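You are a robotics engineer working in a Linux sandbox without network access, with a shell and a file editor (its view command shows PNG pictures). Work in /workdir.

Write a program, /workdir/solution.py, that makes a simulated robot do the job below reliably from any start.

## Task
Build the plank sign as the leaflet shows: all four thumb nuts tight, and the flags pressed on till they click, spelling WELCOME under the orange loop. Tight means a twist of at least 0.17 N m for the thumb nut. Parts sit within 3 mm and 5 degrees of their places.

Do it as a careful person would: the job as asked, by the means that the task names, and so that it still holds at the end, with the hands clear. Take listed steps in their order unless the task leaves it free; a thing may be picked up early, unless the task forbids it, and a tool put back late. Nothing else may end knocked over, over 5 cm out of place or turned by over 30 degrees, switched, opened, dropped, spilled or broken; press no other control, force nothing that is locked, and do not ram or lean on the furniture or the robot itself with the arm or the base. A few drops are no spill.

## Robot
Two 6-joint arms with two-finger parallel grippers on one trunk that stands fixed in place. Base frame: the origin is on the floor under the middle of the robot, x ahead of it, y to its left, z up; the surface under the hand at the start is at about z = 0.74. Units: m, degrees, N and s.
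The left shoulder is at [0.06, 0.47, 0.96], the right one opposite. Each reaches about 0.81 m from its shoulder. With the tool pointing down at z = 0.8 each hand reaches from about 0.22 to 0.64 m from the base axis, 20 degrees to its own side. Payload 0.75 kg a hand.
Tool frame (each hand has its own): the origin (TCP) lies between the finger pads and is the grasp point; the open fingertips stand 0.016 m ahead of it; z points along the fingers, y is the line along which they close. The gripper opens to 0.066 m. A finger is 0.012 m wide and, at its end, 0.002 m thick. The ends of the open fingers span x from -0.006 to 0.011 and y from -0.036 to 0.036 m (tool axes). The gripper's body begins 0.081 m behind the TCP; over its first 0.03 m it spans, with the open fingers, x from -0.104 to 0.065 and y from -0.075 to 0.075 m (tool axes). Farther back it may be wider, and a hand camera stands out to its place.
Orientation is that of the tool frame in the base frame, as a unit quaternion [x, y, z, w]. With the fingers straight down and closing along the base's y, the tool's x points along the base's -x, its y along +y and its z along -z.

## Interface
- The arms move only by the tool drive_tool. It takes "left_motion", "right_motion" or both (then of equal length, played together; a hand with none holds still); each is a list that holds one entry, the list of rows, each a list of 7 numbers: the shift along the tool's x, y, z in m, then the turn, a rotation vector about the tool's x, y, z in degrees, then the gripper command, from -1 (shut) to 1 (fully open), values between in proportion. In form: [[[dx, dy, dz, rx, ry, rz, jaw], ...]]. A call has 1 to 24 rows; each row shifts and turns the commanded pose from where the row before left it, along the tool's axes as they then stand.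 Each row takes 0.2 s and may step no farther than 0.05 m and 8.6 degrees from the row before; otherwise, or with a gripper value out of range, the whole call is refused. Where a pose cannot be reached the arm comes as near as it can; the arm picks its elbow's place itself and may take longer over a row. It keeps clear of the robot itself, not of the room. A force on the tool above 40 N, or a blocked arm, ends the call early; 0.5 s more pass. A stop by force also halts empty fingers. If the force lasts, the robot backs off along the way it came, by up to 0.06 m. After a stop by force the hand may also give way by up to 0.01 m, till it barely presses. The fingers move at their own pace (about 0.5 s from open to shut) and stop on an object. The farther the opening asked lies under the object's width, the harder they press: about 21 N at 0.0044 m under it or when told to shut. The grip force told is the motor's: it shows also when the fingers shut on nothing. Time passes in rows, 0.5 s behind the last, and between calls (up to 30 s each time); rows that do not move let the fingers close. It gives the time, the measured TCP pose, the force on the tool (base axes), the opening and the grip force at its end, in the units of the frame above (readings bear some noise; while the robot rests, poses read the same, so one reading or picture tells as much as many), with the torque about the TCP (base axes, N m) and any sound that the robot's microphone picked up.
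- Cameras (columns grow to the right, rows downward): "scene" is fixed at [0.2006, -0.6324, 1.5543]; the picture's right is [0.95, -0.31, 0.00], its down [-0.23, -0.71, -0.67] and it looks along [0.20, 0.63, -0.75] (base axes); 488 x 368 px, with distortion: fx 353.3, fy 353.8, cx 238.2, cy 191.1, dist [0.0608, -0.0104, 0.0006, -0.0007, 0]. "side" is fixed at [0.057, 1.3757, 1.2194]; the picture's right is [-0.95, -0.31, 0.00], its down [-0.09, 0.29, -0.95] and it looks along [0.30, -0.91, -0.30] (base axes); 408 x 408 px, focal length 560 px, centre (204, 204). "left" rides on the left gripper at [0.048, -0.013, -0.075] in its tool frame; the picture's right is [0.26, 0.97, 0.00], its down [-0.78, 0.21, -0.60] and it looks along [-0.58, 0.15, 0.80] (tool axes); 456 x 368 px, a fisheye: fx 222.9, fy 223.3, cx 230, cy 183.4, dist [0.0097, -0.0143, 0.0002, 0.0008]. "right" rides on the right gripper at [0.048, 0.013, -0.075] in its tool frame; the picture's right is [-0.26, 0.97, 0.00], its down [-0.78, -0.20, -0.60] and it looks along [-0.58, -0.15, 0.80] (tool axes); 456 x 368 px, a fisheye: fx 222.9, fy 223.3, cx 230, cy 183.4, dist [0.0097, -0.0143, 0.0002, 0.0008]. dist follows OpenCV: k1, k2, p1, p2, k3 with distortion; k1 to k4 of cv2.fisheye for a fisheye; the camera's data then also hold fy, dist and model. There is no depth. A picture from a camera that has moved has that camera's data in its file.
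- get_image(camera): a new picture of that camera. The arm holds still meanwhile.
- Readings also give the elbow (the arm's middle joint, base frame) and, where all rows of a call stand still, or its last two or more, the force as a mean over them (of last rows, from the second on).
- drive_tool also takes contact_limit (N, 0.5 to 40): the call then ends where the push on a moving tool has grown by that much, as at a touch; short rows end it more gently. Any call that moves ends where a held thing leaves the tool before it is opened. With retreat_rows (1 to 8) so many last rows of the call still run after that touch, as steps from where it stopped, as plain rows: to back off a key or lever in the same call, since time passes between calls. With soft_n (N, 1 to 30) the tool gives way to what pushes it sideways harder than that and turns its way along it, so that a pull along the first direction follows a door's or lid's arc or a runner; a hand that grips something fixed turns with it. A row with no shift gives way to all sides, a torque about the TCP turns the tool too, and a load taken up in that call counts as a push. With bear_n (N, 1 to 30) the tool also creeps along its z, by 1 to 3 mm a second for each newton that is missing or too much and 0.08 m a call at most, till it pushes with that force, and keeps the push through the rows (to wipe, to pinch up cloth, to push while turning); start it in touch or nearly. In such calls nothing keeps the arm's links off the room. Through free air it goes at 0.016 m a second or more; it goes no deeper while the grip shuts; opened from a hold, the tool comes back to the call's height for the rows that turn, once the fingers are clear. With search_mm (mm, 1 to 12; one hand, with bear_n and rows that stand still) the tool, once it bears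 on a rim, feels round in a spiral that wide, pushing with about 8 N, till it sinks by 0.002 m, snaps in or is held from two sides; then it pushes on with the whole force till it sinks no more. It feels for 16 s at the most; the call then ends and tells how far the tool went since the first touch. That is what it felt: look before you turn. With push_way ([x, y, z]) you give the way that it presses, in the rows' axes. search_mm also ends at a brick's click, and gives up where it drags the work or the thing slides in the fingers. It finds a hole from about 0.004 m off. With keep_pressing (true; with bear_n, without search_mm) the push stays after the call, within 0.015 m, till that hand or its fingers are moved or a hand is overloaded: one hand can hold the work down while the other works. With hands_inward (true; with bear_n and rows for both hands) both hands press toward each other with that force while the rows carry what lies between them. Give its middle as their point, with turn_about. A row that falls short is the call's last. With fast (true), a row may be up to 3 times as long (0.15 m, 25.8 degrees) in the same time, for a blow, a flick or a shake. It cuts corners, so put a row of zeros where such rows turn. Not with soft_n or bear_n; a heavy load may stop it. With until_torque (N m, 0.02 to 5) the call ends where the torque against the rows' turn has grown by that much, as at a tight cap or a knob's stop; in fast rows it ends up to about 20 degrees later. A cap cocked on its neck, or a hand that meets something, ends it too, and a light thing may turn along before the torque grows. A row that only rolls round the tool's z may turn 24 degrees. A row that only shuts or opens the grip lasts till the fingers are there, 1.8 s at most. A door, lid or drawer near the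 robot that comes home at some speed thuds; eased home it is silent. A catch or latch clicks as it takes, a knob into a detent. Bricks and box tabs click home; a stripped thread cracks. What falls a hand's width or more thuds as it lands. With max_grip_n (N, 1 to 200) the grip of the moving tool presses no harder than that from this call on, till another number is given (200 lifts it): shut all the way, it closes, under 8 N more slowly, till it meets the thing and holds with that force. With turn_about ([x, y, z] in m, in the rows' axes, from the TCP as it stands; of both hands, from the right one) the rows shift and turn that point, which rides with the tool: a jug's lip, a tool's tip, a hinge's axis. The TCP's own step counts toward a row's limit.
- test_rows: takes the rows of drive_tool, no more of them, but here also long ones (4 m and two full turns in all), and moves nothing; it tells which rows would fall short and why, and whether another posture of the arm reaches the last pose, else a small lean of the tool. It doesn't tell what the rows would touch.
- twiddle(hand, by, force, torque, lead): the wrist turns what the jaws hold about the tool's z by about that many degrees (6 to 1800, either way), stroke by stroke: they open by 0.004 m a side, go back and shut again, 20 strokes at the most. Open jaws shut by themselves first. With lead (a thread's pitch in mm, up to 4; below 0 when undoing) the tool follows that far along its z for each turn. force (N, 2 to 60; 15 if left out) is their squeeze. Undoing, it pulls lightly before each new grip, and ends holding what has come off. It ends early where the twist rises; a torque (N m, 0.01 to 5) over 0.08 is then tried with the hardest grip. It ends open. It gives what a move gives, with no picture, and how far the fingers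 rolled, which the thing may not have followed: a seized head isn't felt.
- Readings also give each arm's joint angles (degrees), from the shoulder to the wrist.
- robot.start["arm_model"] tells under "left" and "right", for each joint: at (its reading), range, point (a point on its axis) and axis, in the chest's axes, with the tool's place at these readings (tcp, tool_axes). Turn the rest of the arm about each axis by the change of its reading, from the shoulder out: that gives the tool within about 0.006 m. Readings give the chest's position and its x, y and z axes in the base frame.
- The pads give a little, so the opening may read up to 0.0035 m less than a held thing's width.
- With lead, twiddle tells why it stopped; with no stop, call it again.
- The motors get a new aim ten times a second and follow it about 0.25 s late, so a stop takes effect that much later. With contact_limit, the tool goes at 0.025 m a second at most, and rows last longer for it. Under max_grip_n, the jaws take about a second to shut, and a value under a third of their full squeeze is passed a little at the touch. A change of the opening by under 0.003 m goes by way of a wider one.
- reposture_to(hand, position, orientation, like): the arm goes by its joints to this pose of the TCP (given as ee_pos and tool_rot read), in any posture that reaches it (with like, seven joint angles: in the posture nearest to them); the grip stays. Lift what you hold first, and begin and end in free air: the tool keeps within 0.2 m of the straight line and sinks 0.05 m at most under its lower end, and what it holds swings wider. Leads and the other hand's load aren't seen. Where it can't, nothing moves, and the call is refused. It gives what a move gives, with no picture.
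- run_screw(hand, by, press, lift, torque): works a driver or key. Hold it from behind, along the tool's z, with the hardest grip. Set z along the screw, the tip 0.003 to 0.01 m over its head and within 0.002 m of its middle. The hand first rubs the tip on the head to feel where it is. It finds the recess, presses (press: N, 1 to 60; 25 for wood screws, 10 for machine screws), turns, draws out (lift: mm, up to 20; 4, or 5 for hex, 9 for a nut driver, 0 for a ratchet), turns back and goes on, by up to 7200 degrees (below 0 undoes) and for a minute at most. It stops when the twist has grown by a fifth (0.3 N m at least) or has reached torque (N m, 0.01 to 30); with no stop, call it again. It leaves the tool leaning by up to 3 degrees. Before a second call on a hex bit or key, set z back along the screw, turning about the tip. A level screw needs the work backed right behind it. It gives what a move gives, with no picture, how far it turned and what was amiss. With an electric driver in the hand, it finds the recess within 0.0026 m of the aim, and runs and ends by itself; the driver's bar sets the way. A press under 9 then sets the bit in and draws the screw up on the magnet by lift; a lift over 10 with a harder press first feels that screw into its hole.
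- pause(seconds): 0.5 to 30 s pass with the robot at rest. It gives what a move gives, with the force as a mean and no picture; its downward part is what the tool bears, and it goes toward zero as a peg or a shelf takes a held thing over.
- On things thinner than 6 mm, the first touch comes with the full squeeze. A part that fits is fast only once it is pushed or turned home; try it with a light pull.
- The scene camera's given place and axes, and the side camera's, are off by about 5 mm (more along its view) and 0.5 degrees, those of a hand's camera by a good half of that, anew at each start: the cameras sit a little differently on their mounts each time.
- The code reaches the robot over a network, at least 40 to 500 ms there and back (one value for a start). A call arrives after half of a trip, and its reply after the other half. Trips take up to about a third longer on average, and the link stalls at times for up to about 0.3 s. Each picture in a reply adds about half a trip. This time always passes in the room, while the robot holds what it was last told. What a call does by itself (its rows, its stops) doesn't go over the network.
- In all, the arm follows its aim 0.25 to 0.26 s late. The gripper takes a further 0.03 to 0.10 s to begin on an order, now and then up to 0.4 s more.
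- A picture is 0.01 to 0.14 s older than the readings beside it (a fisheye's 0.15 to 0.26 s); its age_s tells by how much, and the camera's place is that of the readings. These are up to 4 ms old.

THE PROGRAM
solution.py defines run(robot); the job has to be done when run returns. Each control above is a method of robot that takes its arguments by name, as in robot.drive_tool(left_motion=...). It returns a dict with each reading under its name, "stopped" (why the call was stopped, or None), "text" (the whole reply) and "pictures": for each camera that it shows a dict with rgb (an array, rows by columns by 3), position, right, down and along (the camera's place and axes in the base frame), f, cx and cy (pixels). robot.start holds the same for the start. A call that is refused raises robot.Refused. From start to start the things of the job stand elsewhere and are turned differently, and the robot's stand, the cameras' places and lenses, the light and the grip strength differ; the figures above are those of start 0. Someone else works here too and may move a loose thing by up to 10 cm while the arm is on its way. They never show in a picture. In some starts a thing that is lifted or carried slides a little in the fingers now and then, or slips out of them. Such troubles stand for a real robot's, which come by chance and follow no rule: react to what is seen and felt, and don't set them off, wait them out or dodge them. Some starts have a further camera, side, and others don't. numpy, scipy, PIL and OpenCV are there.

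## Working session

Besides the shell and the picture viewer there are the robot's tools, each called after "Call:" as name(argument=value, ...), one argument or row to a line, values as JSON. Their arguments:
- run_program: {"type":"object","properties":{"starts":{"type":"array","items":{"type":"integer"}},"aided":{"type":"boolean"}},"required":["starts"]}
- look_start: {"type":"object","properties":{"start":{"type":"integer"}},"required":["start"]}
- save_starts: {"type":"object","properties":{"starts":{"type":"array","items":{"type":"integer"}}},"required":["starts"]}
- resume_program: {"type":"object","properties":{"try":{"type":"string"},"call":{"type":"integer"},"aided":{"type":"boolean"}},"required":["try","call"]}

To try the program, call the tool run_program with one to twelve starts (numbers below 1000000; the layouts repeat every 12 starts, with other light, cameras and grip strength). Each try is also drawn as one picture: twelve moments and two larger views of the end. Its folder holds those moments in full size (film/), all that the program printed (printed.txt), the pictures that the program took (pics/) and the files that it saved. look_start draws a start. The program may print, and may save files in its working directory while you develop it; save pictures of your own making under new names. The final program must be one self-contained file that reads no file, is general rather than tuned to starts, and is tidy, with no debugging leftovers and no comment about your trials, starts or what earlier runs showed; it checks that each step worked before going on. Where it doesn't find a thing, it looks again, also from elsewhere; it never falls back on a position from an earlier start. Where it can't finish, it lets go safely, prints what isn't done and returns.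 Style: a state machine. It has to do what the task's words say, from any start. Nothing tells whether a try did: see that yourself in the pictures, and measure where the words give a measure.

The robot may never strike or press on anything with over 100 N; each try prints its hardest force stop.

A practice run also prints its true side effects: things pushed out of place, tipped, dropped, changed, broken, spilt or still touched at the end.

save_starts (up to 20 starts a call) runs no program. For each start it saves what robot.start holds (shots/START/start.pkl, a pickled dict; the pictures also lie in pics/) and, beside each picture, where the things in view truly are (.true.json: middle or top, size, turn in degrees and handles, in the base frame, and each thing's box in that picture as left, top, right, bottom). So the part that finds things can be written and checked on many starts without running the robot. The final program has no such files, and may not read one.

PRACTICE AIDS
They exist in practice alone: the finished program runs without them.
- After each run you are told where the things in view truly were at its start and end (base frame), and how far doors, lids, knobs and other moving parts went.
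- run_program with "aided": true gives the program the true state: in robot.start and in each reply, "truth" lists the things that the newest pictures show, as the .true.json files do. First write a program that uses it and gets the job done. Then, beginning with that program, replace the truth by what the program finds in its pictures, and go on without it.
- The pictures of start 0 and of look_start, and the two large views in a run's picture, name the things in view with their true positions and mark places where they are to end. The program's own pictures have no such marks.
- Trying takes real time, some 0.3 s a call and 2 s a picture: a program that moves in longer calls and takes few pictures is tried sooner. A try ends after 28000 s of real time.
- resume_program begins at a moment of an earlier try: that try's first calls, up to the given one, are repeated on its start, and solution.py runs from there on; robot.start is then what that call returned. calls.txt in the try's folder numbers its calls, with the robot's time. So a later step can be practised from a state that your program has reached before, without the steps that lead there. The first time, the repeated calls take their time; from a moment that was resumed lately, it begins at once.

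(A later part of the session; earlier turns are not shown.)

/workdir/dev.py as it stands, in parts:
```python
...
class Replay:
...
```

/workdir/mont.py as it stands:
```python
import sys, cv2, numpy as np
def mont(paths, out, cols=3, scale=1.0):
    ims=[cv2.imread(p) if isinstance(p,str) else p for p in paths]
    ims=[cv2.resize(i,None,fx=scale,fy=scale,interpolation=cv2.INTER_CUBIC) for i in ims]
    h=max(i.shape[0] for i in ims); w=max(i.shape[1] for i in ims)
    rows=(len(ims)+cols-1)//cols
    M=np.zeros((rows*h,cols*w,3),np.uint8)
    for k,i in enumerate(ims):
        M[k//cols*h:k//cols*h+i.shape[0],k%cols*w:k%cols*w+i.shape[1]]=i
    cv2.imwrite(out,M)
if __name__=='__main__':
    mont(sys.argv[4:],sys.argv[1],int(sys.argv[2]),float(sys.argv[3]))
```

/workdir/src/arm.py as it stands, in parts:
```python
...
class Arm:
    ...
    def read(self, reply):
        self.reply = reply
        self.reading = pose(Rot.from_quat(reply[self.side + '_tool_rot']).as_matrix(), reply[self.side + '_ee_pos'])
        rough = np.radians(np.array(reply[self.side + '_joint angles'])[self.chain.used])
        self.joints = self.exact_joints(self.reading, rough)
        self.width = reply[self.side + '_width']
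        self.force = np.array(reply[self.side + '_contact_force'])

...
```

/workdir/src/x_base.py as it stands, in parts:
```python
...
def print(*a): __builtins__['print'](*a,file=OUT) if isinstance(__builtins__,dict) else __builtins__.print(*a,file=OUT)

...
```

Call:
run_program(
  starts=[5,17],
  aided=true,
)

```text
start 5: the program ran to its end; ended at 1409 s after 890 calls; force stops 3, the hardest at 43 N; side effects: none; picture: runs/019_start5/film.png
truly, at the start (base frame, m): sign backing board middle [0.481, 0.051, 0.758], turned 43.0 degrees; purple plank middle [0.473, 0.361, 0.76], turned 5.0 degrees; black plank middle [0.475, 0.43, 0.764], turned 5.0 degrees; green plank middle [0.479, 0.293, 0.76], turned 5.0 degrees; end strap middle [0.386, 0.483, 0.758], turned -85.0 degrees; end strap middle [0.545, 0.499, 0.758], turned -85.0 degrees; thumb nut middle [0.375, -0.347, 0.75], turned -66.0 degrees; thumb nut middle [0.556, -0.319, 0.75], turned -139.0 degrees; thumb nut middle [0.317, -0.22, 0.75], turned -58.0 degrees; thumb nut middle [0.397, -0.184, 0.75], turned 9.0 degrees; orange letter flag middle [0.446, -0.464, 0.746], turned -48.0 degrees; cream letter flag middle [0.45, -0.341, 0.75], turned -168.0 degrees; purple letter flag middle [0.468, -0.185, 0.75], turned 10.0 degrees; green letter flag middle [0.264, -0.157, 0.746], turned -154.0 degrees; yellow letter flag middle [0.483, -0.277, 0.75], turned -93.0 degrees; pink letter flag middle [0.304, -0.395, 0.746], turned -104.0 degrees
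truly, at the end (base frame, m): sign backing board middle [0.327, 0.037, 0.758], turned 87.0 degrees; purple plank middle [0.306, 0.039, 0.758], turned -93.0 degrees; black plank middle [0.347, 0.044, 0.762], turned 87.0 degrees; green plank middle [0.389, 0.033, 0.758], turned -93.0 degrees; end strap middle [0.359, 0.205, 0.764], turned -95.0 degrees; end strap middle [0.344, -0.055, 0.764], turned 85.0 degrees; thumb nut middle [0.287, -0.066, 0.771], turned -166.0 degrees; thumb nut middle [0.556, -0.319, 0.75], turned -139.0 degrees; thumb nut middle [0.385, -0.054, 0.773], turned 135.0 degrees; thumb nut middle [0.397, -0.184, 0.75], turned 9.0 degrees; orange letter flag middle [0.338, -0.043, 0.775], turned 127.0 degrees; cream letter flag middle [0.351, 0.017, 0.772], turned 83.0 degrees; purple letter flag middle [0.468, -0.185, 0.75], turned 10.0 degrees; green letter flag middle [0.264, -0.157, 0.746], turned -154.0 degrees; yellow letter flag middle [0.483, -0.277, 0.75], turned -93.0 degrees; pink letter flag middle [0.304, -0.395, 0.746], turned -104.0 degrees

start 17: the program crashed; ended at 1294 s after 763 calls; force stops 1, the hardest at 43 N; side effects: none; picture: runs/019_start17/film.png
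truly, at the start (base frame, m): sign backing board middle [0.481, 0.051, 0.758], turned 43.0 degrees; purple plank middle [0.473, 0.361, 0.76], turned 5.0 degrees; black plank middle [0.475, 0.43, 0.764], turned 5.0 degrees; green plank middle [0.479, 0.293, 0.76], turned 5.0 degrees; end strap middle [0.386, 0.483, 0.758], turned -85.0 degrees; end strap middle [0.545, 0.499, 0.758], turned -85.0 degrees; thumb nut middle [0.375, -0.347, 0.75], turned -66.0 degrees; thumb nut middle [0.556, -0.319, 0.75], turned -139.0 degrees; thumb nut middle [0.317, -0.22, 0.75], turned -58.0 degrees; thumb nut middle [0.397, -0.184, 0.75], turned 9.0 degrees; orange letter flag middle [0.446, -0.464, 0.746], turned -48.0 degrees; cream letter flag middle [0.45, -0.341, 0.75], turned -168.0 degrees; purple letter flag middle [0.468, -0.185, 0.75], turned 10.0 degrees; green letter flag middle [0.264, -0.157, 0.746], turned -154.0 degrees; yellow letter flag middle [0.483, -0.277, 0.75], turned -93.0 degrees; pink letter flag middle [0.304, -0.395, 0.746], turned -104.0 degrees
truly, at the end (base frame, m): sign backing board middle [0.325, 0.016, 0.758], turned 89.0 degrees; purple plank middle [0.303, 0.017, 0.758], turned -91.0 degrees; black plank middle [0.345, 0.025, 0.762], turned 89.0 degrees; green plank middle [0.387, 0.016, 0.758], turned -91.0 degrees; end strap middle [0.348, 0.159, 0.764], turned 89.0 degrees; end strap middle [0.342, -0.127, 0.764], turned 88.0 degrees; thumb nut middle [0.3, -0.126, 0.778], turned 22.0 degrees; thumb nut middle [0.557, -0.321, 0.75], turned -138.0 degrees; thumb nut middle [0.369, -0.111, 0.769], turned -149.0 degrees; thumb nut middle [0.397, -0.188, 0.75], turned 10.0 degrees; orange letter flag middle [0.446, -0.464, 0.746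], turned -48.0 degrees; cream letter flag middle [0.452, -0.344, 0.75], turned -167.0 degrees; purple letter flag middle [0.467, -0.188, 0.75], turned 10.0 degrees; green letter flag middle [0.264, -0.157, 0.746], turned -154.0 degrees; yellow letter flag middle [0.484, -0.279, 0.75], turned -93.0 degrees; pink letter flag middle [0.304, -0.398, 0.746], turned -101.0 degrees
Traceback (most recent call last):
  File "solution.py", line 828, in run
    try: go(robot)
         ~~^^^^^^^
  File "solution.py", line 901, in go
    rest(robot,L,R,things,N,B)
    ~~~~^^^^^^^^^^^^^^^^^^^^^^
  File "solution.py", line 1041, in rest
    nuts(robot,L,R,things,N,B); flags(robot,L,R,things,N,B)
    ~~~~^^^^^^^^^^^^^^^^^^^^^^
  File "solution.py", line 1030, in nuts
    leave(a,P,B,things,seat,.04)
    ~~~~~^^^^^^^^^^^^^^^^^^^^^^^
  File "solution.py", line 986, in leave
    a.shift(UP*.045); a.grip(OPENING); mounted=[p for p in things if p.parent is B]
    ~~~~~~~^^^^^^^^^
  File "solution.py", line 650, in shift
    return self.move(pose(None, by) @ self.target, step, **options)
           ~~~~~~~~~^^^^^^^^^^^^^^^^^^^^^^^^^^^^^^^^^^^^^^^^^^^^^^^
  File "solution.py", line 647, in move
    return self.follow(self.line(T, step), **options)
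                       ~~~~~~~~~^^^^^^^^^
  File "solution.py", line 604, in line
    raise Trouble(f'the {self.side} hand does not reach {T[:3, 3].round(3)}')
<run_path>.Trouble: the right hand does not reach [ 0.38 -0.1   0.83]
```

```bash
cd /workdir; for s in 5 17; do echo == $s; grep -v '^pick\|^at grasp\|^width\|^True\|^in hand' runs/019_start$s/out.txt | tail -n +6 | cut -c1-330; done
```

```text
== 5
board 0.9508844346528752 [101.16 -83.64   0.62  -0.14  -0.5  -49.43]
tilt 10
board 0.9695149047201664 [-9.09 -0.15  1.29  0.16 -0.52 -4.58]
try [False False] 5 from [-0.7 -0.5 28.2] [-0.8  0.3 34.9] to [ 0.2  0.7 16.4] [0.1 2.6 6.7] [[0.758, 0.778]] [-4.8  8.   3. ] 0.91 0.98
placed purple plank 1.0 [-2.54 -0.07  0.17  0.35 -0.24  0.19] call 126
[[0.754, 0.762]]
try [False False] 5 from [-0.7  0.7 17.7] [-0.8  1.  24. ] to [ 2.  -0.7  7.9] [2.  2.2 6.6] [[0.761, 0.777]] [-5.   8.6  4.9] 0.87 0.91
placed black plank 0.96 [ 0.17  0.02 -0.65  0.63 -0.    0.18] call 184
[[0.754, 0.769]]
try [False False] 5 from [-0.4 -0.5 25.7] [-0.5  0.2 34.1] to [ 0.2 -0.3 13.7] [ 0.1 -0.4 18.5] [[0.768, 0.779]] [-8.4 10.5  3.5] 0.95 0.99
placed green plank 1.0 [-0.43 -2.32  1.81  0.11 -0.2  -0.67] call 242
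[[0.754, 0.762]]
  > drive_tool the left tool went since the first touch: [0.0071, 0.0034, -0.002] | None
try 0 from [-1.7 -0.3 17.4] [-1.4 -0.3 17.2] to [ 4.2 -6.5 17.5] [ 4.3 -6.5 16.7] [[0.776, 0.781], [0.756, 0.761]] [-6.4  8.1  6.1] 0.6 0.99 [-0.5  0.1 -3.7 -0.3  1.2  0.2]
try 1 from [-2.5  0.6 16.9] [-3.7  0.6 16.1] to [-4.8 -1.1 15.4] [-4.3 -1.1 15.5] [[0.775, 0.782], [0.756, 0.761]] [-3.9  2.7 11.3] 0.56 0.92 [-1.1  0.3 -6.7  0.4  0.1  1. ]
  > drive_tool the left tool went since the first touch: [-0.0006, 0.0042, -0.0061] | stopped in row 3 (left hand): it sank and bears again, or is held from two sides; the commanded pose is now the measured one
try 0 from [-2.5 -0.2 15.6] [-2.4 -0.2 15.5] to [ 0.3 -0.9 10.2] [ 1.1 -0.9 11.2] [[0.77, 0.777], [0.756, 0.761]] [ 1.3 -2.2  2.7] 0.0 0.88 [-1.2  0.2 -7.7  0.7 -0.7 -0.2]
try 1 from [-1.8 -1.4 14.9] [-1.1 -1.4 14.9] to [-1.3 -0.7  7.7] [-1.  -0.7  8.6] [[0.77, 0.778], [0.756, 0.761]] [-0.7  0.6  7.7] 0.8 0.8 [-2.9  0.8 -5.5 -0.5 -2.5  0. ]
  > drive_tool the left tool went since the first touch: [0.0047, 0.0004, -0.0001] | None
try 0 from [-1.2 -0.  11.3] [-0.9 -0.  12.4] to [-0.  -2.7 11.6] [ 0.1 -2.7  9.8] [[0.769, 0.779], [0.756, 0.761]] [9.4 0.2 9.2] 0.0 0.92 [-1.   0.2 -8.   0.6 -2.  -0.1]
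try 1 from [ 0.1 -1.3 13.7] [-0.5 -1.3 14.4] to [-0.6 -1.4 10.4] [-0.6 -1.4 11.1] [[0.77, 0.777], [0.756, 0.761]] [-1.6  0.7 13.2] 0.0 0.94 [-0.9  0.1 -8.4  0.6 -3.2 -0. ]
  > drive_tool the left tool went since the first touch: [0.0052, -0.0059, -0.0001] | None
try 0 from [-1.3 -1.2 13.7] [-1.1 -1.2 13.3] to [-6.4 -3.7 11.2] [-5.4 -3.8 13.1] [[0.77, 0.778], [0.756, 0.761]] [-0.2  6.1  7.8] 0.0 0.87 [-1.   0.1 -8.3  0.7 -3.7  0.3]
try 1 from [-0.8  0.2 17. ] [-0.8  0.2 17.4] to [-1.9  0.3 -2.8] [-2.6 -1.2 13. ] [[0.773, 0.782], [0.756, 0.761]] [-4.2  4.1 18.8] 0.27 0.37 [ -3.1   0.1  -1.4  -0.2 -15.2  -0.5]
  > drive_tool the left tool went since the first touch: [0.0014, -0.0024, -0.0053] | None
try 0 from [-1.8 -1.8 10.1] [-0.8 -1.9 14.7] to [-3.2 -4.8  8.7] [-6.2 -5.   3.7] [[0.774, 0.786], [0.756, 0.761]] [-2.4  3.5  7.6] 0.25 0.38 [ -0.3   1.9  -1.2   0.3 -12.3  -2.5]
placed end strap 0.26 [-1.61 -1.86  2.86 -0.49  0.05  1.92] call 482
[[0.762, 0.767], [0.756, 0.761]]
  > drive_tool  | stopped in row 2 (left hand): the force on the tool passed its limit at 41 N (the readings are from after the stop); the commanded pose is now the measured one
  > drive_tool the right tool went since the first touch: [0.0022, -0.0031, 0.0004] | None
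try 0 from [1.2 2.7 8.9] [1.7 2.7 9.8] to [1.1 0.9 3.5] [-0.3  0.8  2.8] [[0.762, 0.767], [0.762, 0.769]] [ 7.7 17.8  6.4] 0.58 1.0 [ 0.   0.  -0.1 -0.1 -0.3  0.3]
try 1 from [ 2.1  0.2 13.5] [ 2.2  0.2 13.7] to [ 0.  -0.3  4.7] [-0.7 -0.3  4.1] [[0.762, 0.767], [0.765, 0.77]] [2.4 3.2 3.1] 0.57 1.0 [ 0.   0.  -0.   0.5 -0.1  0.6]
  > drive_tool the right tool went since the first touch: [-0.0024, -0.0069, -0.001] | None
try 0 from [ 0.5  2.4 12.2] [ 0.9  2.4 12.1] to [-5.9  4.4 11.1] [-5.9  4.3  7. ] [[0.762, 0.767], [0.766, 0.777]] [6.  6.8 8. ] 0.0 1.0 [-0.1  0.  -0.8 -0.2  1.7  0.5]
try 1 from [ 0.4  2.  14.2] [ 0.4  2.  14.2] to [2.2 1.9 9.4] [1.9 1.9 9.3] [[0.762, 0.767], [0.769, 0.775]] [-5.2 -8.2  8.8] 0.42 0.99 [-0.1 -0.  -1.1 -0.4  1.9  0.7]
  > drive_tool the right tool went since the first touch: [-0.0154, 0.0099, -0.0056] | stopped in row 3 (right hand): it sank and bears again, or is held from two sides; the commanded pose is now the measured one
try 0 from [ 1.2 -0.2 14.9] [ 1.3 -0.2 14.7] to [11.5 15.7  4.4] [13.3 15.7  3.4] [[0.762, 0.767], [0.763, 0.77]] [1.  1.9 3.1] 0.2 0.97 [-0.1 -0.  -1.1 -0.1  2.3  0.6]
try 1 from [ 1.3  2.7 13.2] [ 1.5  2.7 14. ] to [2.5 3.1 9.8] [2.4 3.1 9.7] [[0.762, 0.767], [0.769, 0.775]] [1.3 0.1 8.5] 0.0 1.0 [-0.1  0.  -1.2 -0.4  2.6  0.6]
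placed end strap 0.93 [ 3.73  0.85  1.59  0.73 -0.08 -1.6 ] call 710
[[0.762, 0.767], [0.762, 0.775]]
before nut 731
  > drive_tool the right tool went since the first touch: [0.0048, -0.0087, -0.0012] | None
try 0 from [-1.3  3.1  8.7] [-1.3  3.1  8.7] to [-10.2  -2.7   1.7] [-10.2  -2.7   1.7] [[0.766, 0.78], [0.744, 0.757], [0.744, 0.757], [0.744, 0.757]] [8.6 8.8 9.2] 0.15 0.89 [ 0.5 -0.3 -0.3  0.1 -8.5 -0. ]
  > twiddle fingers rolled: 103.0 ; strokes: 5 ; stopped: the arm has no room for the strokes | the arm has no room for the strokes
twiddled [-10.45   6.88   2.74  -7.97   3.46 -99.69] 0.0224 [3.8 7.2 0.4] [[0.766, 0.782], [0.744, 0.757], [0.744, 0.757], [0.744, 0.757]] [346.47  43.93  87.  ]
placed thumb nut 0.3 [ 1.55  2.11  1.26  0.01 -0.11 -0.  ] call 748
before nut 763
try 1 from [-1.   1.2  5.9] [-1.   1.2  5.9] to [0.3 2.2 1.3] [0.3 2.2 1.3] [[0.767, 0.78], [0.744, 0.757], [0.767, 0.78], [0.744, 0.757]] [-0.1 -0.3  7.9] 0.0 0.95 [-0.1 -0.1  0.2  0.3 -5.3  0. ]
  > twiddle fingers rolled: 153.0 ; strokes: 5 ; stopped: the arm has no room for the strokes | the arm has no room for the strokes
twiddled [   1.7     4.01    3.17   -6.34   -0.24 -112.09] 0.0226 [10.3 12.3 -0.3] [[0.758, 0.785], [0.744, 0.757], [0.767, 0.781], [0.744, 0.757]] [346.47  43.93  87.  ]
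placed thumb nut 0.56 [-1.33 -1.87 -0.78 -0.19 -0.04 -0.  ] call 790
  > drive_tool the right tool went since the first touch: [0.0007, 0.0012, -0.0009] | None
try 0 from [1.3 0.5 8.8] [1.3 0.5 8.8] to [1.4 0.3 7.5] [1.4 0.3 7.5] [[0.768, 0.782]] [ -6.6 -14.7   9.7] 0.0 0.94 [-0.1 -0.  -0.  -0.9  0.7  0.2]
placed orange letter flag 0.52 [ 0.43 -0.29  0.59 -0.05 -0.04 -1.61] call 840
[[0.762, 0.782]]
  > drive_tool  | stopped in row 2 (right hand): the force on the tool passed its limit at 40 N (the readings are from after the stop); the commanded pose is now the measured one
  > drive_tool  | stopped in row 2 (right hand): the force on the tool passed its limit at 43 N (the readings are from after the stop); the commanded pose is now the measured one
  > drive_tool the right tool went since the first touch: [0.0037, 0.001, -0.0054] | None
try 0 from [ 1.6 -2.3 13.8] [ 1.6 -2.3 13.8] to [ 2.5 -6.8  4.8] [ 2.5 -6.8  4.8] [[0.76, 0.783]] [11.5 17.8  6.7] 0.0 0.79 [-0.2  0.   1.  -1.5  9.6 -0.1]
placed cream letter flag 0.93 [ 3.9  -3.23  7.27 -0.78 -0.19 -4.43] call 888
[[0.762, 0.781]]
skip purple letter flag
== 17
board 0.8735804590891318 [ 95.61 -82.28   2.27  -0.18  -0.17 -48.67]
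tilt 0
board 0.9364841524548329 [-9.43 -3.66  2.06  0.16  0.02 -4.18]
try [False False] 5 from [ 0.5 -0.4 29.1] [ 0.4  0.3 34.5] to [-2.   0.8  6.2] [-2.3  1.3 19.6] [[0.759, 0.781]] [-2.1  4.6  2.1] 0.83 0.94
try [ True False] 0 from [-0.6  0.2 14.1] [-0.9  0.1 25.8] to [-1.3 -0.1 14.7] [-1.5  3.9 25. ] [[0.768, 0.784]] [-3.2  4.5  1.9] 0.88 0.96
try [ True False] 3 from [-0.5  0.2 14.4] [-0.7 -0.5 25.7] to [-1.7 -0.6  0.7] [-1.9  3.  11. ] [[0.754, 0.771]] [0.2 0.3 1.8] 0.84 0.91
placed purple plank 1.0 [-1.97  0.19 -0.38  0.27 -0.09  0.13] call 174
[[0.754, 0.762]]
try [False False] 5 from [-0.6  0.1 17.9] [-0.7 -0.5 25.4] to [ 3.3 -0.3  2.9] [3.3 0.9 2.5] [[0.757, 0.774]] [-3.6  5.7  2.2] 0.87 0.89
placed black plank 0.96 [-0.52 -0.55  0.91  0.29  0.32  0.07] call 213
[[0.754, 0.769]]
try [False False] 5 from [-0.5 -1.1 27.9] [-0.6  0.5 34.4] to [-2.  -2.1 12.9] [-2.  -1.7 13.3] [[0.766, 0.774]] [-1.3  1.3  3.1] 0.92 0.97
placed green plank 0.99 [-0.04 -1.58  2.54 -0.2  -0.22 -0.75] call 267
[[0.754, 0.762]]
  > drive_tool the left tool went since the first touch: [0.0039, -0.0021, 0.0] | None
try 0 from [-0.3 -1.6 11.1] [-0.6 -1.6 12.8] to [-1.6 -3.7  3.5] [-0.7 -3.7  4.1] [[0.762, 0.768], [0.756, 0.761]] [0.9 2.5 8.6] 0.85 0.95 [-0.1  0.1 -0.1 -0.2  0.5 -0.1]
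try 1 from [-0.6 -0.6 17.6] [-0.5 -0.6 17.4] to [-0.1 -1.7  3.9] [ 0.9 -1.8  8.9] [[0.762, 0.773], [0.756, 0.761]] [-3.   4.   3.8] 0.83 0.93 [ 0.2  0.  -0.8  0.2 -2.9 -0. ]
  > drive_tool the left tool went since the first touch: [0.0054, -0.0051, -0.0001] | None
try 0 from [-0.2 -1.1 11.7] [ 0.1 -1.1 10.9] to [-1.5 -2.9  4. ] [-0.8 -2.9  4.2] [[0.763, 0.769], [0.756, 0.761]] [-4.3  6.5 10.1] 0.89 0.92 [ 0.1  0.1 -0.4 -0.2 -2.   0. ]
try 1 from [-1.3 -1.2 15. ] [-1.3 -1.2 14.5] to [-0.5 -2.   5.9] [-0.3 -2.   5.9] [[0.764, 0.77], [0.756, 0.761]] [1.  0.3 2. ] 0.88 0.94 [ 0.1  0.1 -0.5 -0.2 -1.8 -0.1]
  > drive_tool the left tool went since the first touch: [0.0061, -0.0049, -0.0001] | None
try 0 from [-0.2 -0.5 10.8] [-0.7 -0.5 11.1] to [-1.4 -2.7  4. ] [-0.7 -2.7  4.1] [[0.763, 0.769], [0.756, 0.761]] [-2.3  5.9  9.5] 0.86 0.95 [ 0.   0.1 -0.6 -0.3 -1.2  0.1]
try 1 from [-1.1 -2.  14.7] [-1.  -2.  14.8] to [-0.1 -2.   3.7] [ 0.6 -2.   4.6] [[0.762, 0.769], [0.756, 0.761]] [-3.   4.5  3.7] 0.95 0.94 [ 0.   0.1 -0.4 -0.3 -1.7 -0.1]
placed end strap 1.0 [-1.02 -0.93  2.82 -0.95 -0.11  0.39] call 425
[[0.762, 0.767], [0.756, 0.761]]
  > drive_tool  | stopped in row 1 (left hand): the force on the tool passed its limit at 43 N (the readings are from after the stop); the commanded pose is now the measured one
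  > drive_tool the right tool went since the first touch: [0.0057, -0.0096, -0.0142] | stopped in row 3 (right hand): it sank and bears again, or is held from two sides; the commanded pose is now the measured one
try 0 from [ 0.6  1.1 16.7] [ 0.7  1.1 16.6] to [-6.6 -2.5  4.2] [-6.3 -2.5  3.1] [[0.762, 0.767], [0.763, 0.769]] [-3.4 -4.8 -0.5] 0.26 0.93 [-0.1  0.  -1.3 -0.5  0.1  0.2]
try 1 from [-1.3  1.5 16.5] [-1.   1.5 16.6] to [ 0.5 -0.5  3.5] [ 0.1 -0.5  2.2] [[0.762, 0.767], [0.763, 0.769]] [-4.6 -5.9  3.3] 0.94 0.94 [ 0.   0.1 -1.5 -0.1  0.7  0.1]
  > drive_tool the right tool went since the first touch: [0.0045, -0.0114, -0.0128] | stopped in row 3 (right hand): it sank and bears again, or is held from two sides; the commanded pose is now the measured one
try 0 from [ 1.4  0.9 16.3] [ 1.5  0.9 16.4] to [-6.9 -2.   4.9] [-6.7 -2.   4.6] [[0.762, 0.767], [0.764, 0.77]] [ 1.2 -0.1  3. ] 0.12 0.89 [-0.2  0.  -2.4 -0.2  1.9  0.2]
try 1 from [ 2.2 -0.  18.2] [ 1.6 -0.  18.2] to [ 4.8  0.4 16.4] [ 4.5  0.4 16.6] [[0.762, 0.767], [0.776, 0.781]] [ 3.2  2.4 12.8] 1.0 0.95 [-0.3  0.2 -3.7 -0.5  0.8  0. ]
  > drive_tool the right tool went since the first touch: [0.0053, -0.0105, -0.0106] | stopped in row 3 (right hand): it sank and bears again, or is held from two sides; the commanded pose is now the measured one
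try 0 from [ 1.2  2.  16. ] [ 0.8  2.  16.4] to [-3.2 -1.7  7.3] [-2.8 -1.7  7.6] [[0.762, 0.767], [0.767, 0.773]] [-2.2 -2.7  2. ] 0.4 0.9 [-0.5  0.1 -5.   0.   0.8  0.1]
try 1 from [ 1.4  2.5 16.4] [ 1.2  2.5 16.6] to [ 3.5  1.4 15.9] [ 3.5  1.4 16.2] [[0.762, 0.767], [0.776, 0.781]] [-1.1 -2.3 13.8] 1.0 0.87 [-0.7  0.1 -5.9 -0.1  0.3 -0.3]
  > drive_tool the right tool went since the first touch: [0.0042, -0.0082, -0.003] | None
try 0 from [ 0.8  1.7 16.6] [ 1.1  1.7 16.3] to [-9.6 -2.6 16.5] [-10.1  -2.6  15.9] [[0.762, 0.767], [0.776, 0.781]] [-1.6 -0.6 10.2] 0.0 0.94 [-1.   0.2 -9.   0.4  0.8 -0.1]
try 1 from [-1.   2.9 11.1] [-1.1  2.9 12.1] to [0.8 5.  3.3] [0.8 5.  5.3] [[0.762, 0.767], [0.769, 0.783]] [-4.5 -5.3  4.1] 0.85 0.59 [-5.5 -0.6 -2.2  0.4 -3.9  0.3]
placed end strap 1.0 [-0.02 -0.48  2.72 -1.5   0.11 -0.24] call 687
[[0.762, 0.767], [0.762, 0.767]]
before nut 709
  > drive_tool the right tool went since the first touch: [0.0038, -0.0073, -0.0043] | None
try 0 from [ 1.  -1.2 10.5] [ 1.  -1.2 10.5] to [-0.8 -1.4  7.9] [-0.8 -1.4  7.9] [[0.773, 0.786], [0.744, 0.757], [0.744, 0.757], [0.744, 0.757]] [-3.3 -6.5  7.4] 1.0 1.0 [-0.4 -0.2  0.2  0.3 -6.5  0. ]
  > twiddle fingers rolled: 340.0 ; strokes: 7 | None
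twiddled [  1.21  -2.72  -1.1   -6.3    1.5  -97.44] 0.0555 [-3.2 -3.7  1. ] [[0.772, 0.785], [0.744, 0.757], [0.744, 0.757], [0.744, 0.757]] [343.49  35.28  88.  ]
  > twiddle fingers rolled: 300.0 ; strokes: 4 ; stopped: the grip shut on nothing | the grip shut on nothing
twiddled [-0.39  5.5  -7.58  2.47  0.29 26.46] 0.0 [-1.7 -2.2  1.9] [[0.771, 0.784], [0.744, 0.757], [0.744, 0.757], [0.744, 0.757]] [345.5  22.   90. ]
placed thumb nut 0.25 [-1.25  2.87  3.84  0.03  0.02 -0.  ] call 731
before nut 746
try 1 from [ 0.8 -0.9 13.2] [ 0.8 -0.9 13.2] to [-0.5  0.9  2. ] [-0.5  0.9  2. ] [[0.771, 0.784], [0.744, 0.757], [0.766, 0.781], [0.744, 0.757]] [0.2 0.6 1.8] 0.0 1.0 [ 0.1 -0.1 -0.1 -0.  -1.6  0. ]
  > twiddle fingers rolled: 110.0 ; strokes: 2 ; stopped: the grip shut on nothing | the grip shut on nothing
twiddled [  -3.67   -0.47   -1.76   -6.71    2.41 -131.63] 0.0 [2.9 1.8 2.2] [[0.771, 0.784], [0.744, 0.757], [0.761, 0.777], [0.744, 0.757]] [345.5   15.64  89.  ]
```

```bash
cd /workdir && ls runs/019_start17/o*.jpg | xargs -n1 basename | tr '\n' ' ' | tail -c 1300; grep -n 'twiddle' runs/019_start17/calls.txt | cut -c1-200; ls runs/019_start17 | grep -v '^o0'
```

```text
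o0271.jpg o0276.jpg o0279.jpg o0284.jpg o0287.jpg o0289.jpg o0292.jpg o0296.jpg o0298.jpg o0302.jpg o0304.jpg o0306.jpg o0309.jpg o0315.jpg o0321.jpg o0323.jpg o0328.jpg o0331.jpg o0336.jpg o0338.jpg o0340.jpg o0342.jpg o0345.jpg o0349.jpg o0353.jpg o0357.jpg o0361.jpg o0363.jpg o0368.jpg o0371.jpg o0376.jpg o0379.jpg o0383.jpg o0386.jpg o0388.jpg o0390.jpg o0393.jpg o0402.jpg o0406.jpg o0410.jpg o0414.jpg o0416.jpg o0421.jpg o0426.jpg o0429.jpg o0433.jpg o0436.jpg o0440.jpg o0442.jpg o0456.jpg o0459.jpg o0465.jpg o0470.jpg o0472.jpg o0474.jpg o0481.jpg o0487.jpg o0491.jpg o0493.jpg o0495.jpg o0497.jpg o0500.jpg o0504.jpg o0507.jpg o0516.jpg o0518.jpg o0523.jpg o0526.jpg o0530.jpg o0537.jpg o0543.jpg o0547.jpg o0549.jpg o0551.jpg o0554.jpg o0559.jpg o0563.jpg o0568.jpg o0572.jpg o0574.jpg o0579.jpg o0582.jpg o0585.jpg o0589.jpg o0593.jpg o0596.jpg o0598.jpg o0600.jpg o0603.jpg o0606.jpg o0608.jpg o0613.jpg o0617.jpg o0619.jpg o0623.jpg o0626.jpg o0632.jpg o0637.jpg o0641.jpg o0646.jpg o0648.jpg o0650.jpg o0653.jpg o0658.jpg o0664.jpg o0670.jpg o0676.jpg o0678.jpg o0683.jpg o0688.jpg o0692.jpg o0696.jpg o0700.jpg o0708.jpg o0710.jpg o0712.jpg o0718.jpg o0720.jpg o0722.jpg o0724.jpg o0732.jpg o0734.jpg o0737.jpg o0740.jpg o0745.jpg o0747.jpg o0749.jpg o0754.jpg o0756.jpg o0761.jpg 724:724 1139.3 s twiddle
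726:726 1218.0 s twiddle
761:761 1292.4 s twiddle
calls.txt
film
film.png
log.pkl
out.txt
pics
printed.txt
solution.py
```

```bash
cd /workdir/runs/019_start17 && python3 ../../mont.py ../../v/a.png 2 0.85 o0279.jpg o0340.jpg o0349.jpg o0718.jpg
```

```text
(no output)
```

View /workdir/v/a.png

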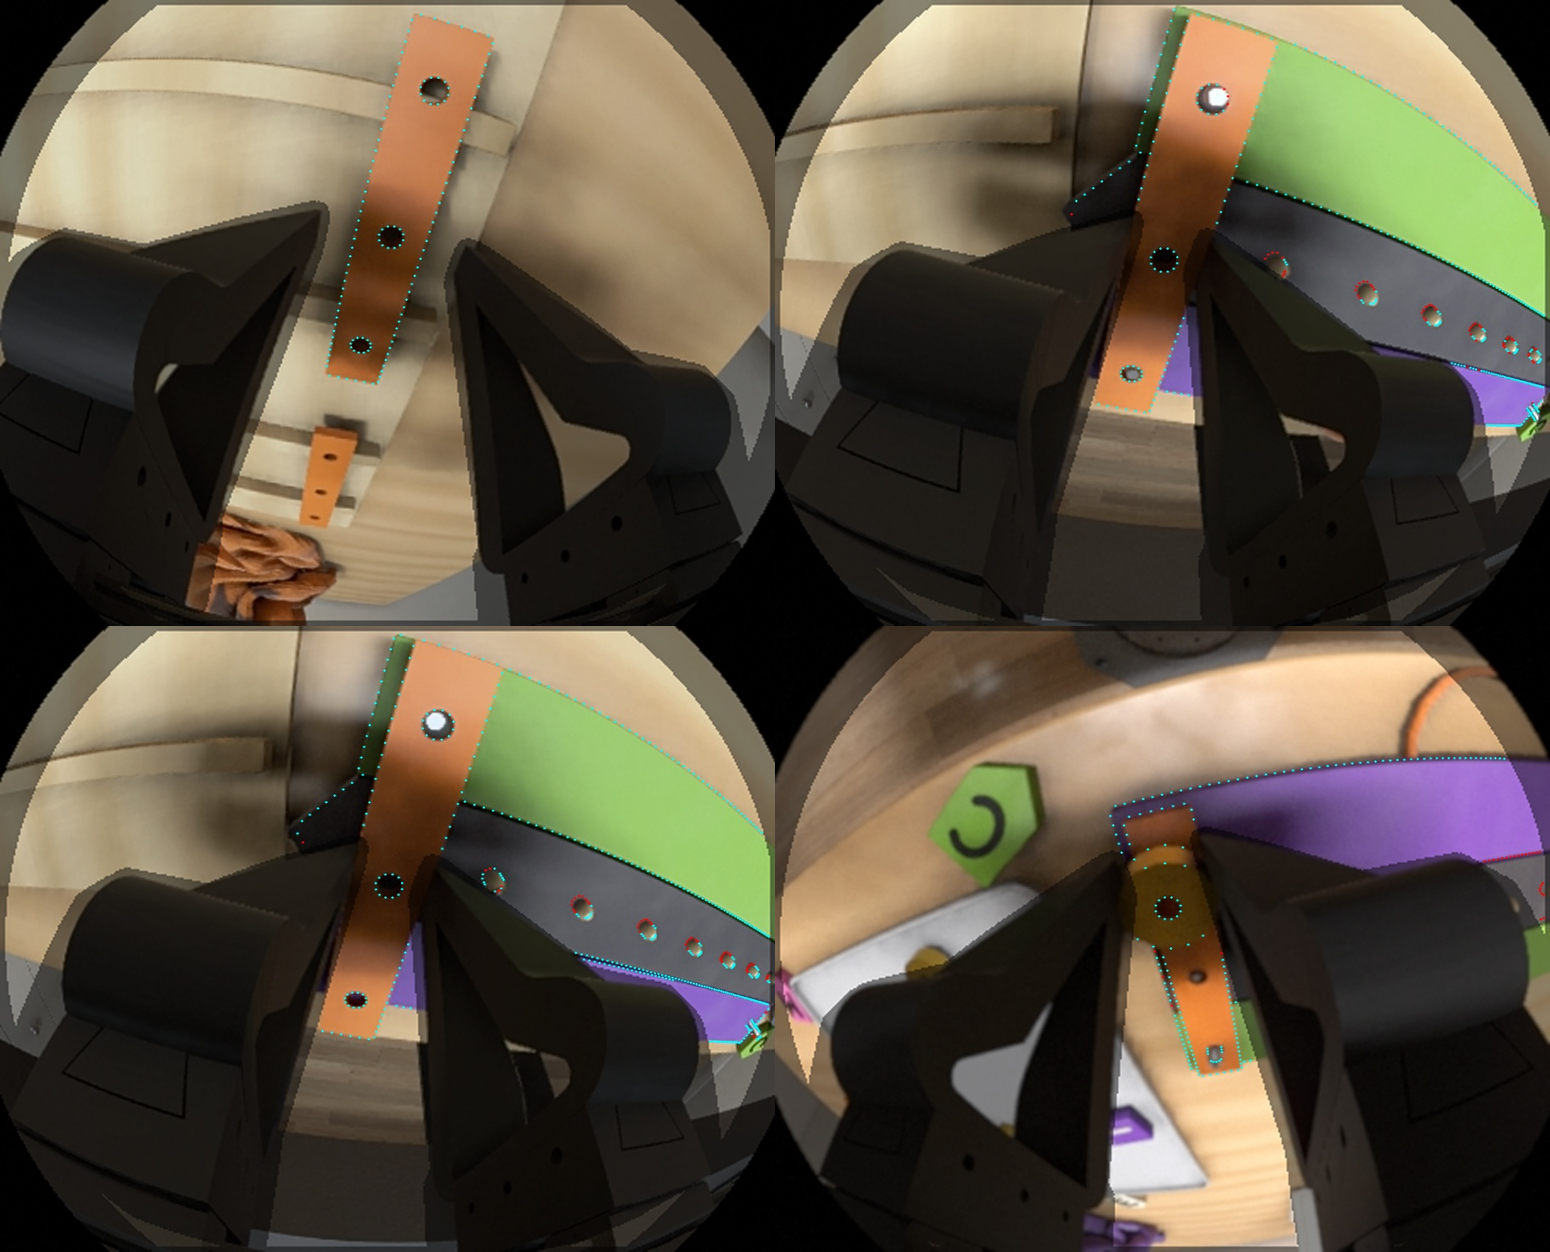

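```bash
cd /workdir && cat > t4.py <<'EOF'
exec(open('dev.py').read())
rp=Replay('runs/019_start17/log.pkl')
print({k:np.round(v,3).tolist() for k,v in rp.start['arm_model']['right'].items() if k in('range',)})
def pic(n):
    l=rp.log[n-1]; return np.asarray(l['reply']['pictures'][l['args']['camera']]['rgb'])[:,:,::-1]
def z(im,x,y,w,h,s): return cv2.resize(((im[y:y+h,x:x+w]/255.)**.75*255).astype(np.uint8),None,fx=s,fy=s,interpolation=cv2.INTER_CUBIC)
a=pic(340); b=pic(426); c=pic(700); d=pic(732)
mont([z(a,220,20,80,70,7),z(a,275,135,130,110,4.4),z(b,200,20,130,110,4.4),z(b,190,130,130,110,4.4),z(c,170,60,130,110,4.4),z(d,160,80,160,135,3.6)],'v/a.png',3,1)
EOF
python3 t4.py
```

```text
{'range': [[-175.0, 175.0], [-104.0, 70.0], [0.0, 0.0], [2.0, 178.0], [-175.0, 175.0], [-105.0, 126.0], [-175.0, 175.0]]}
```

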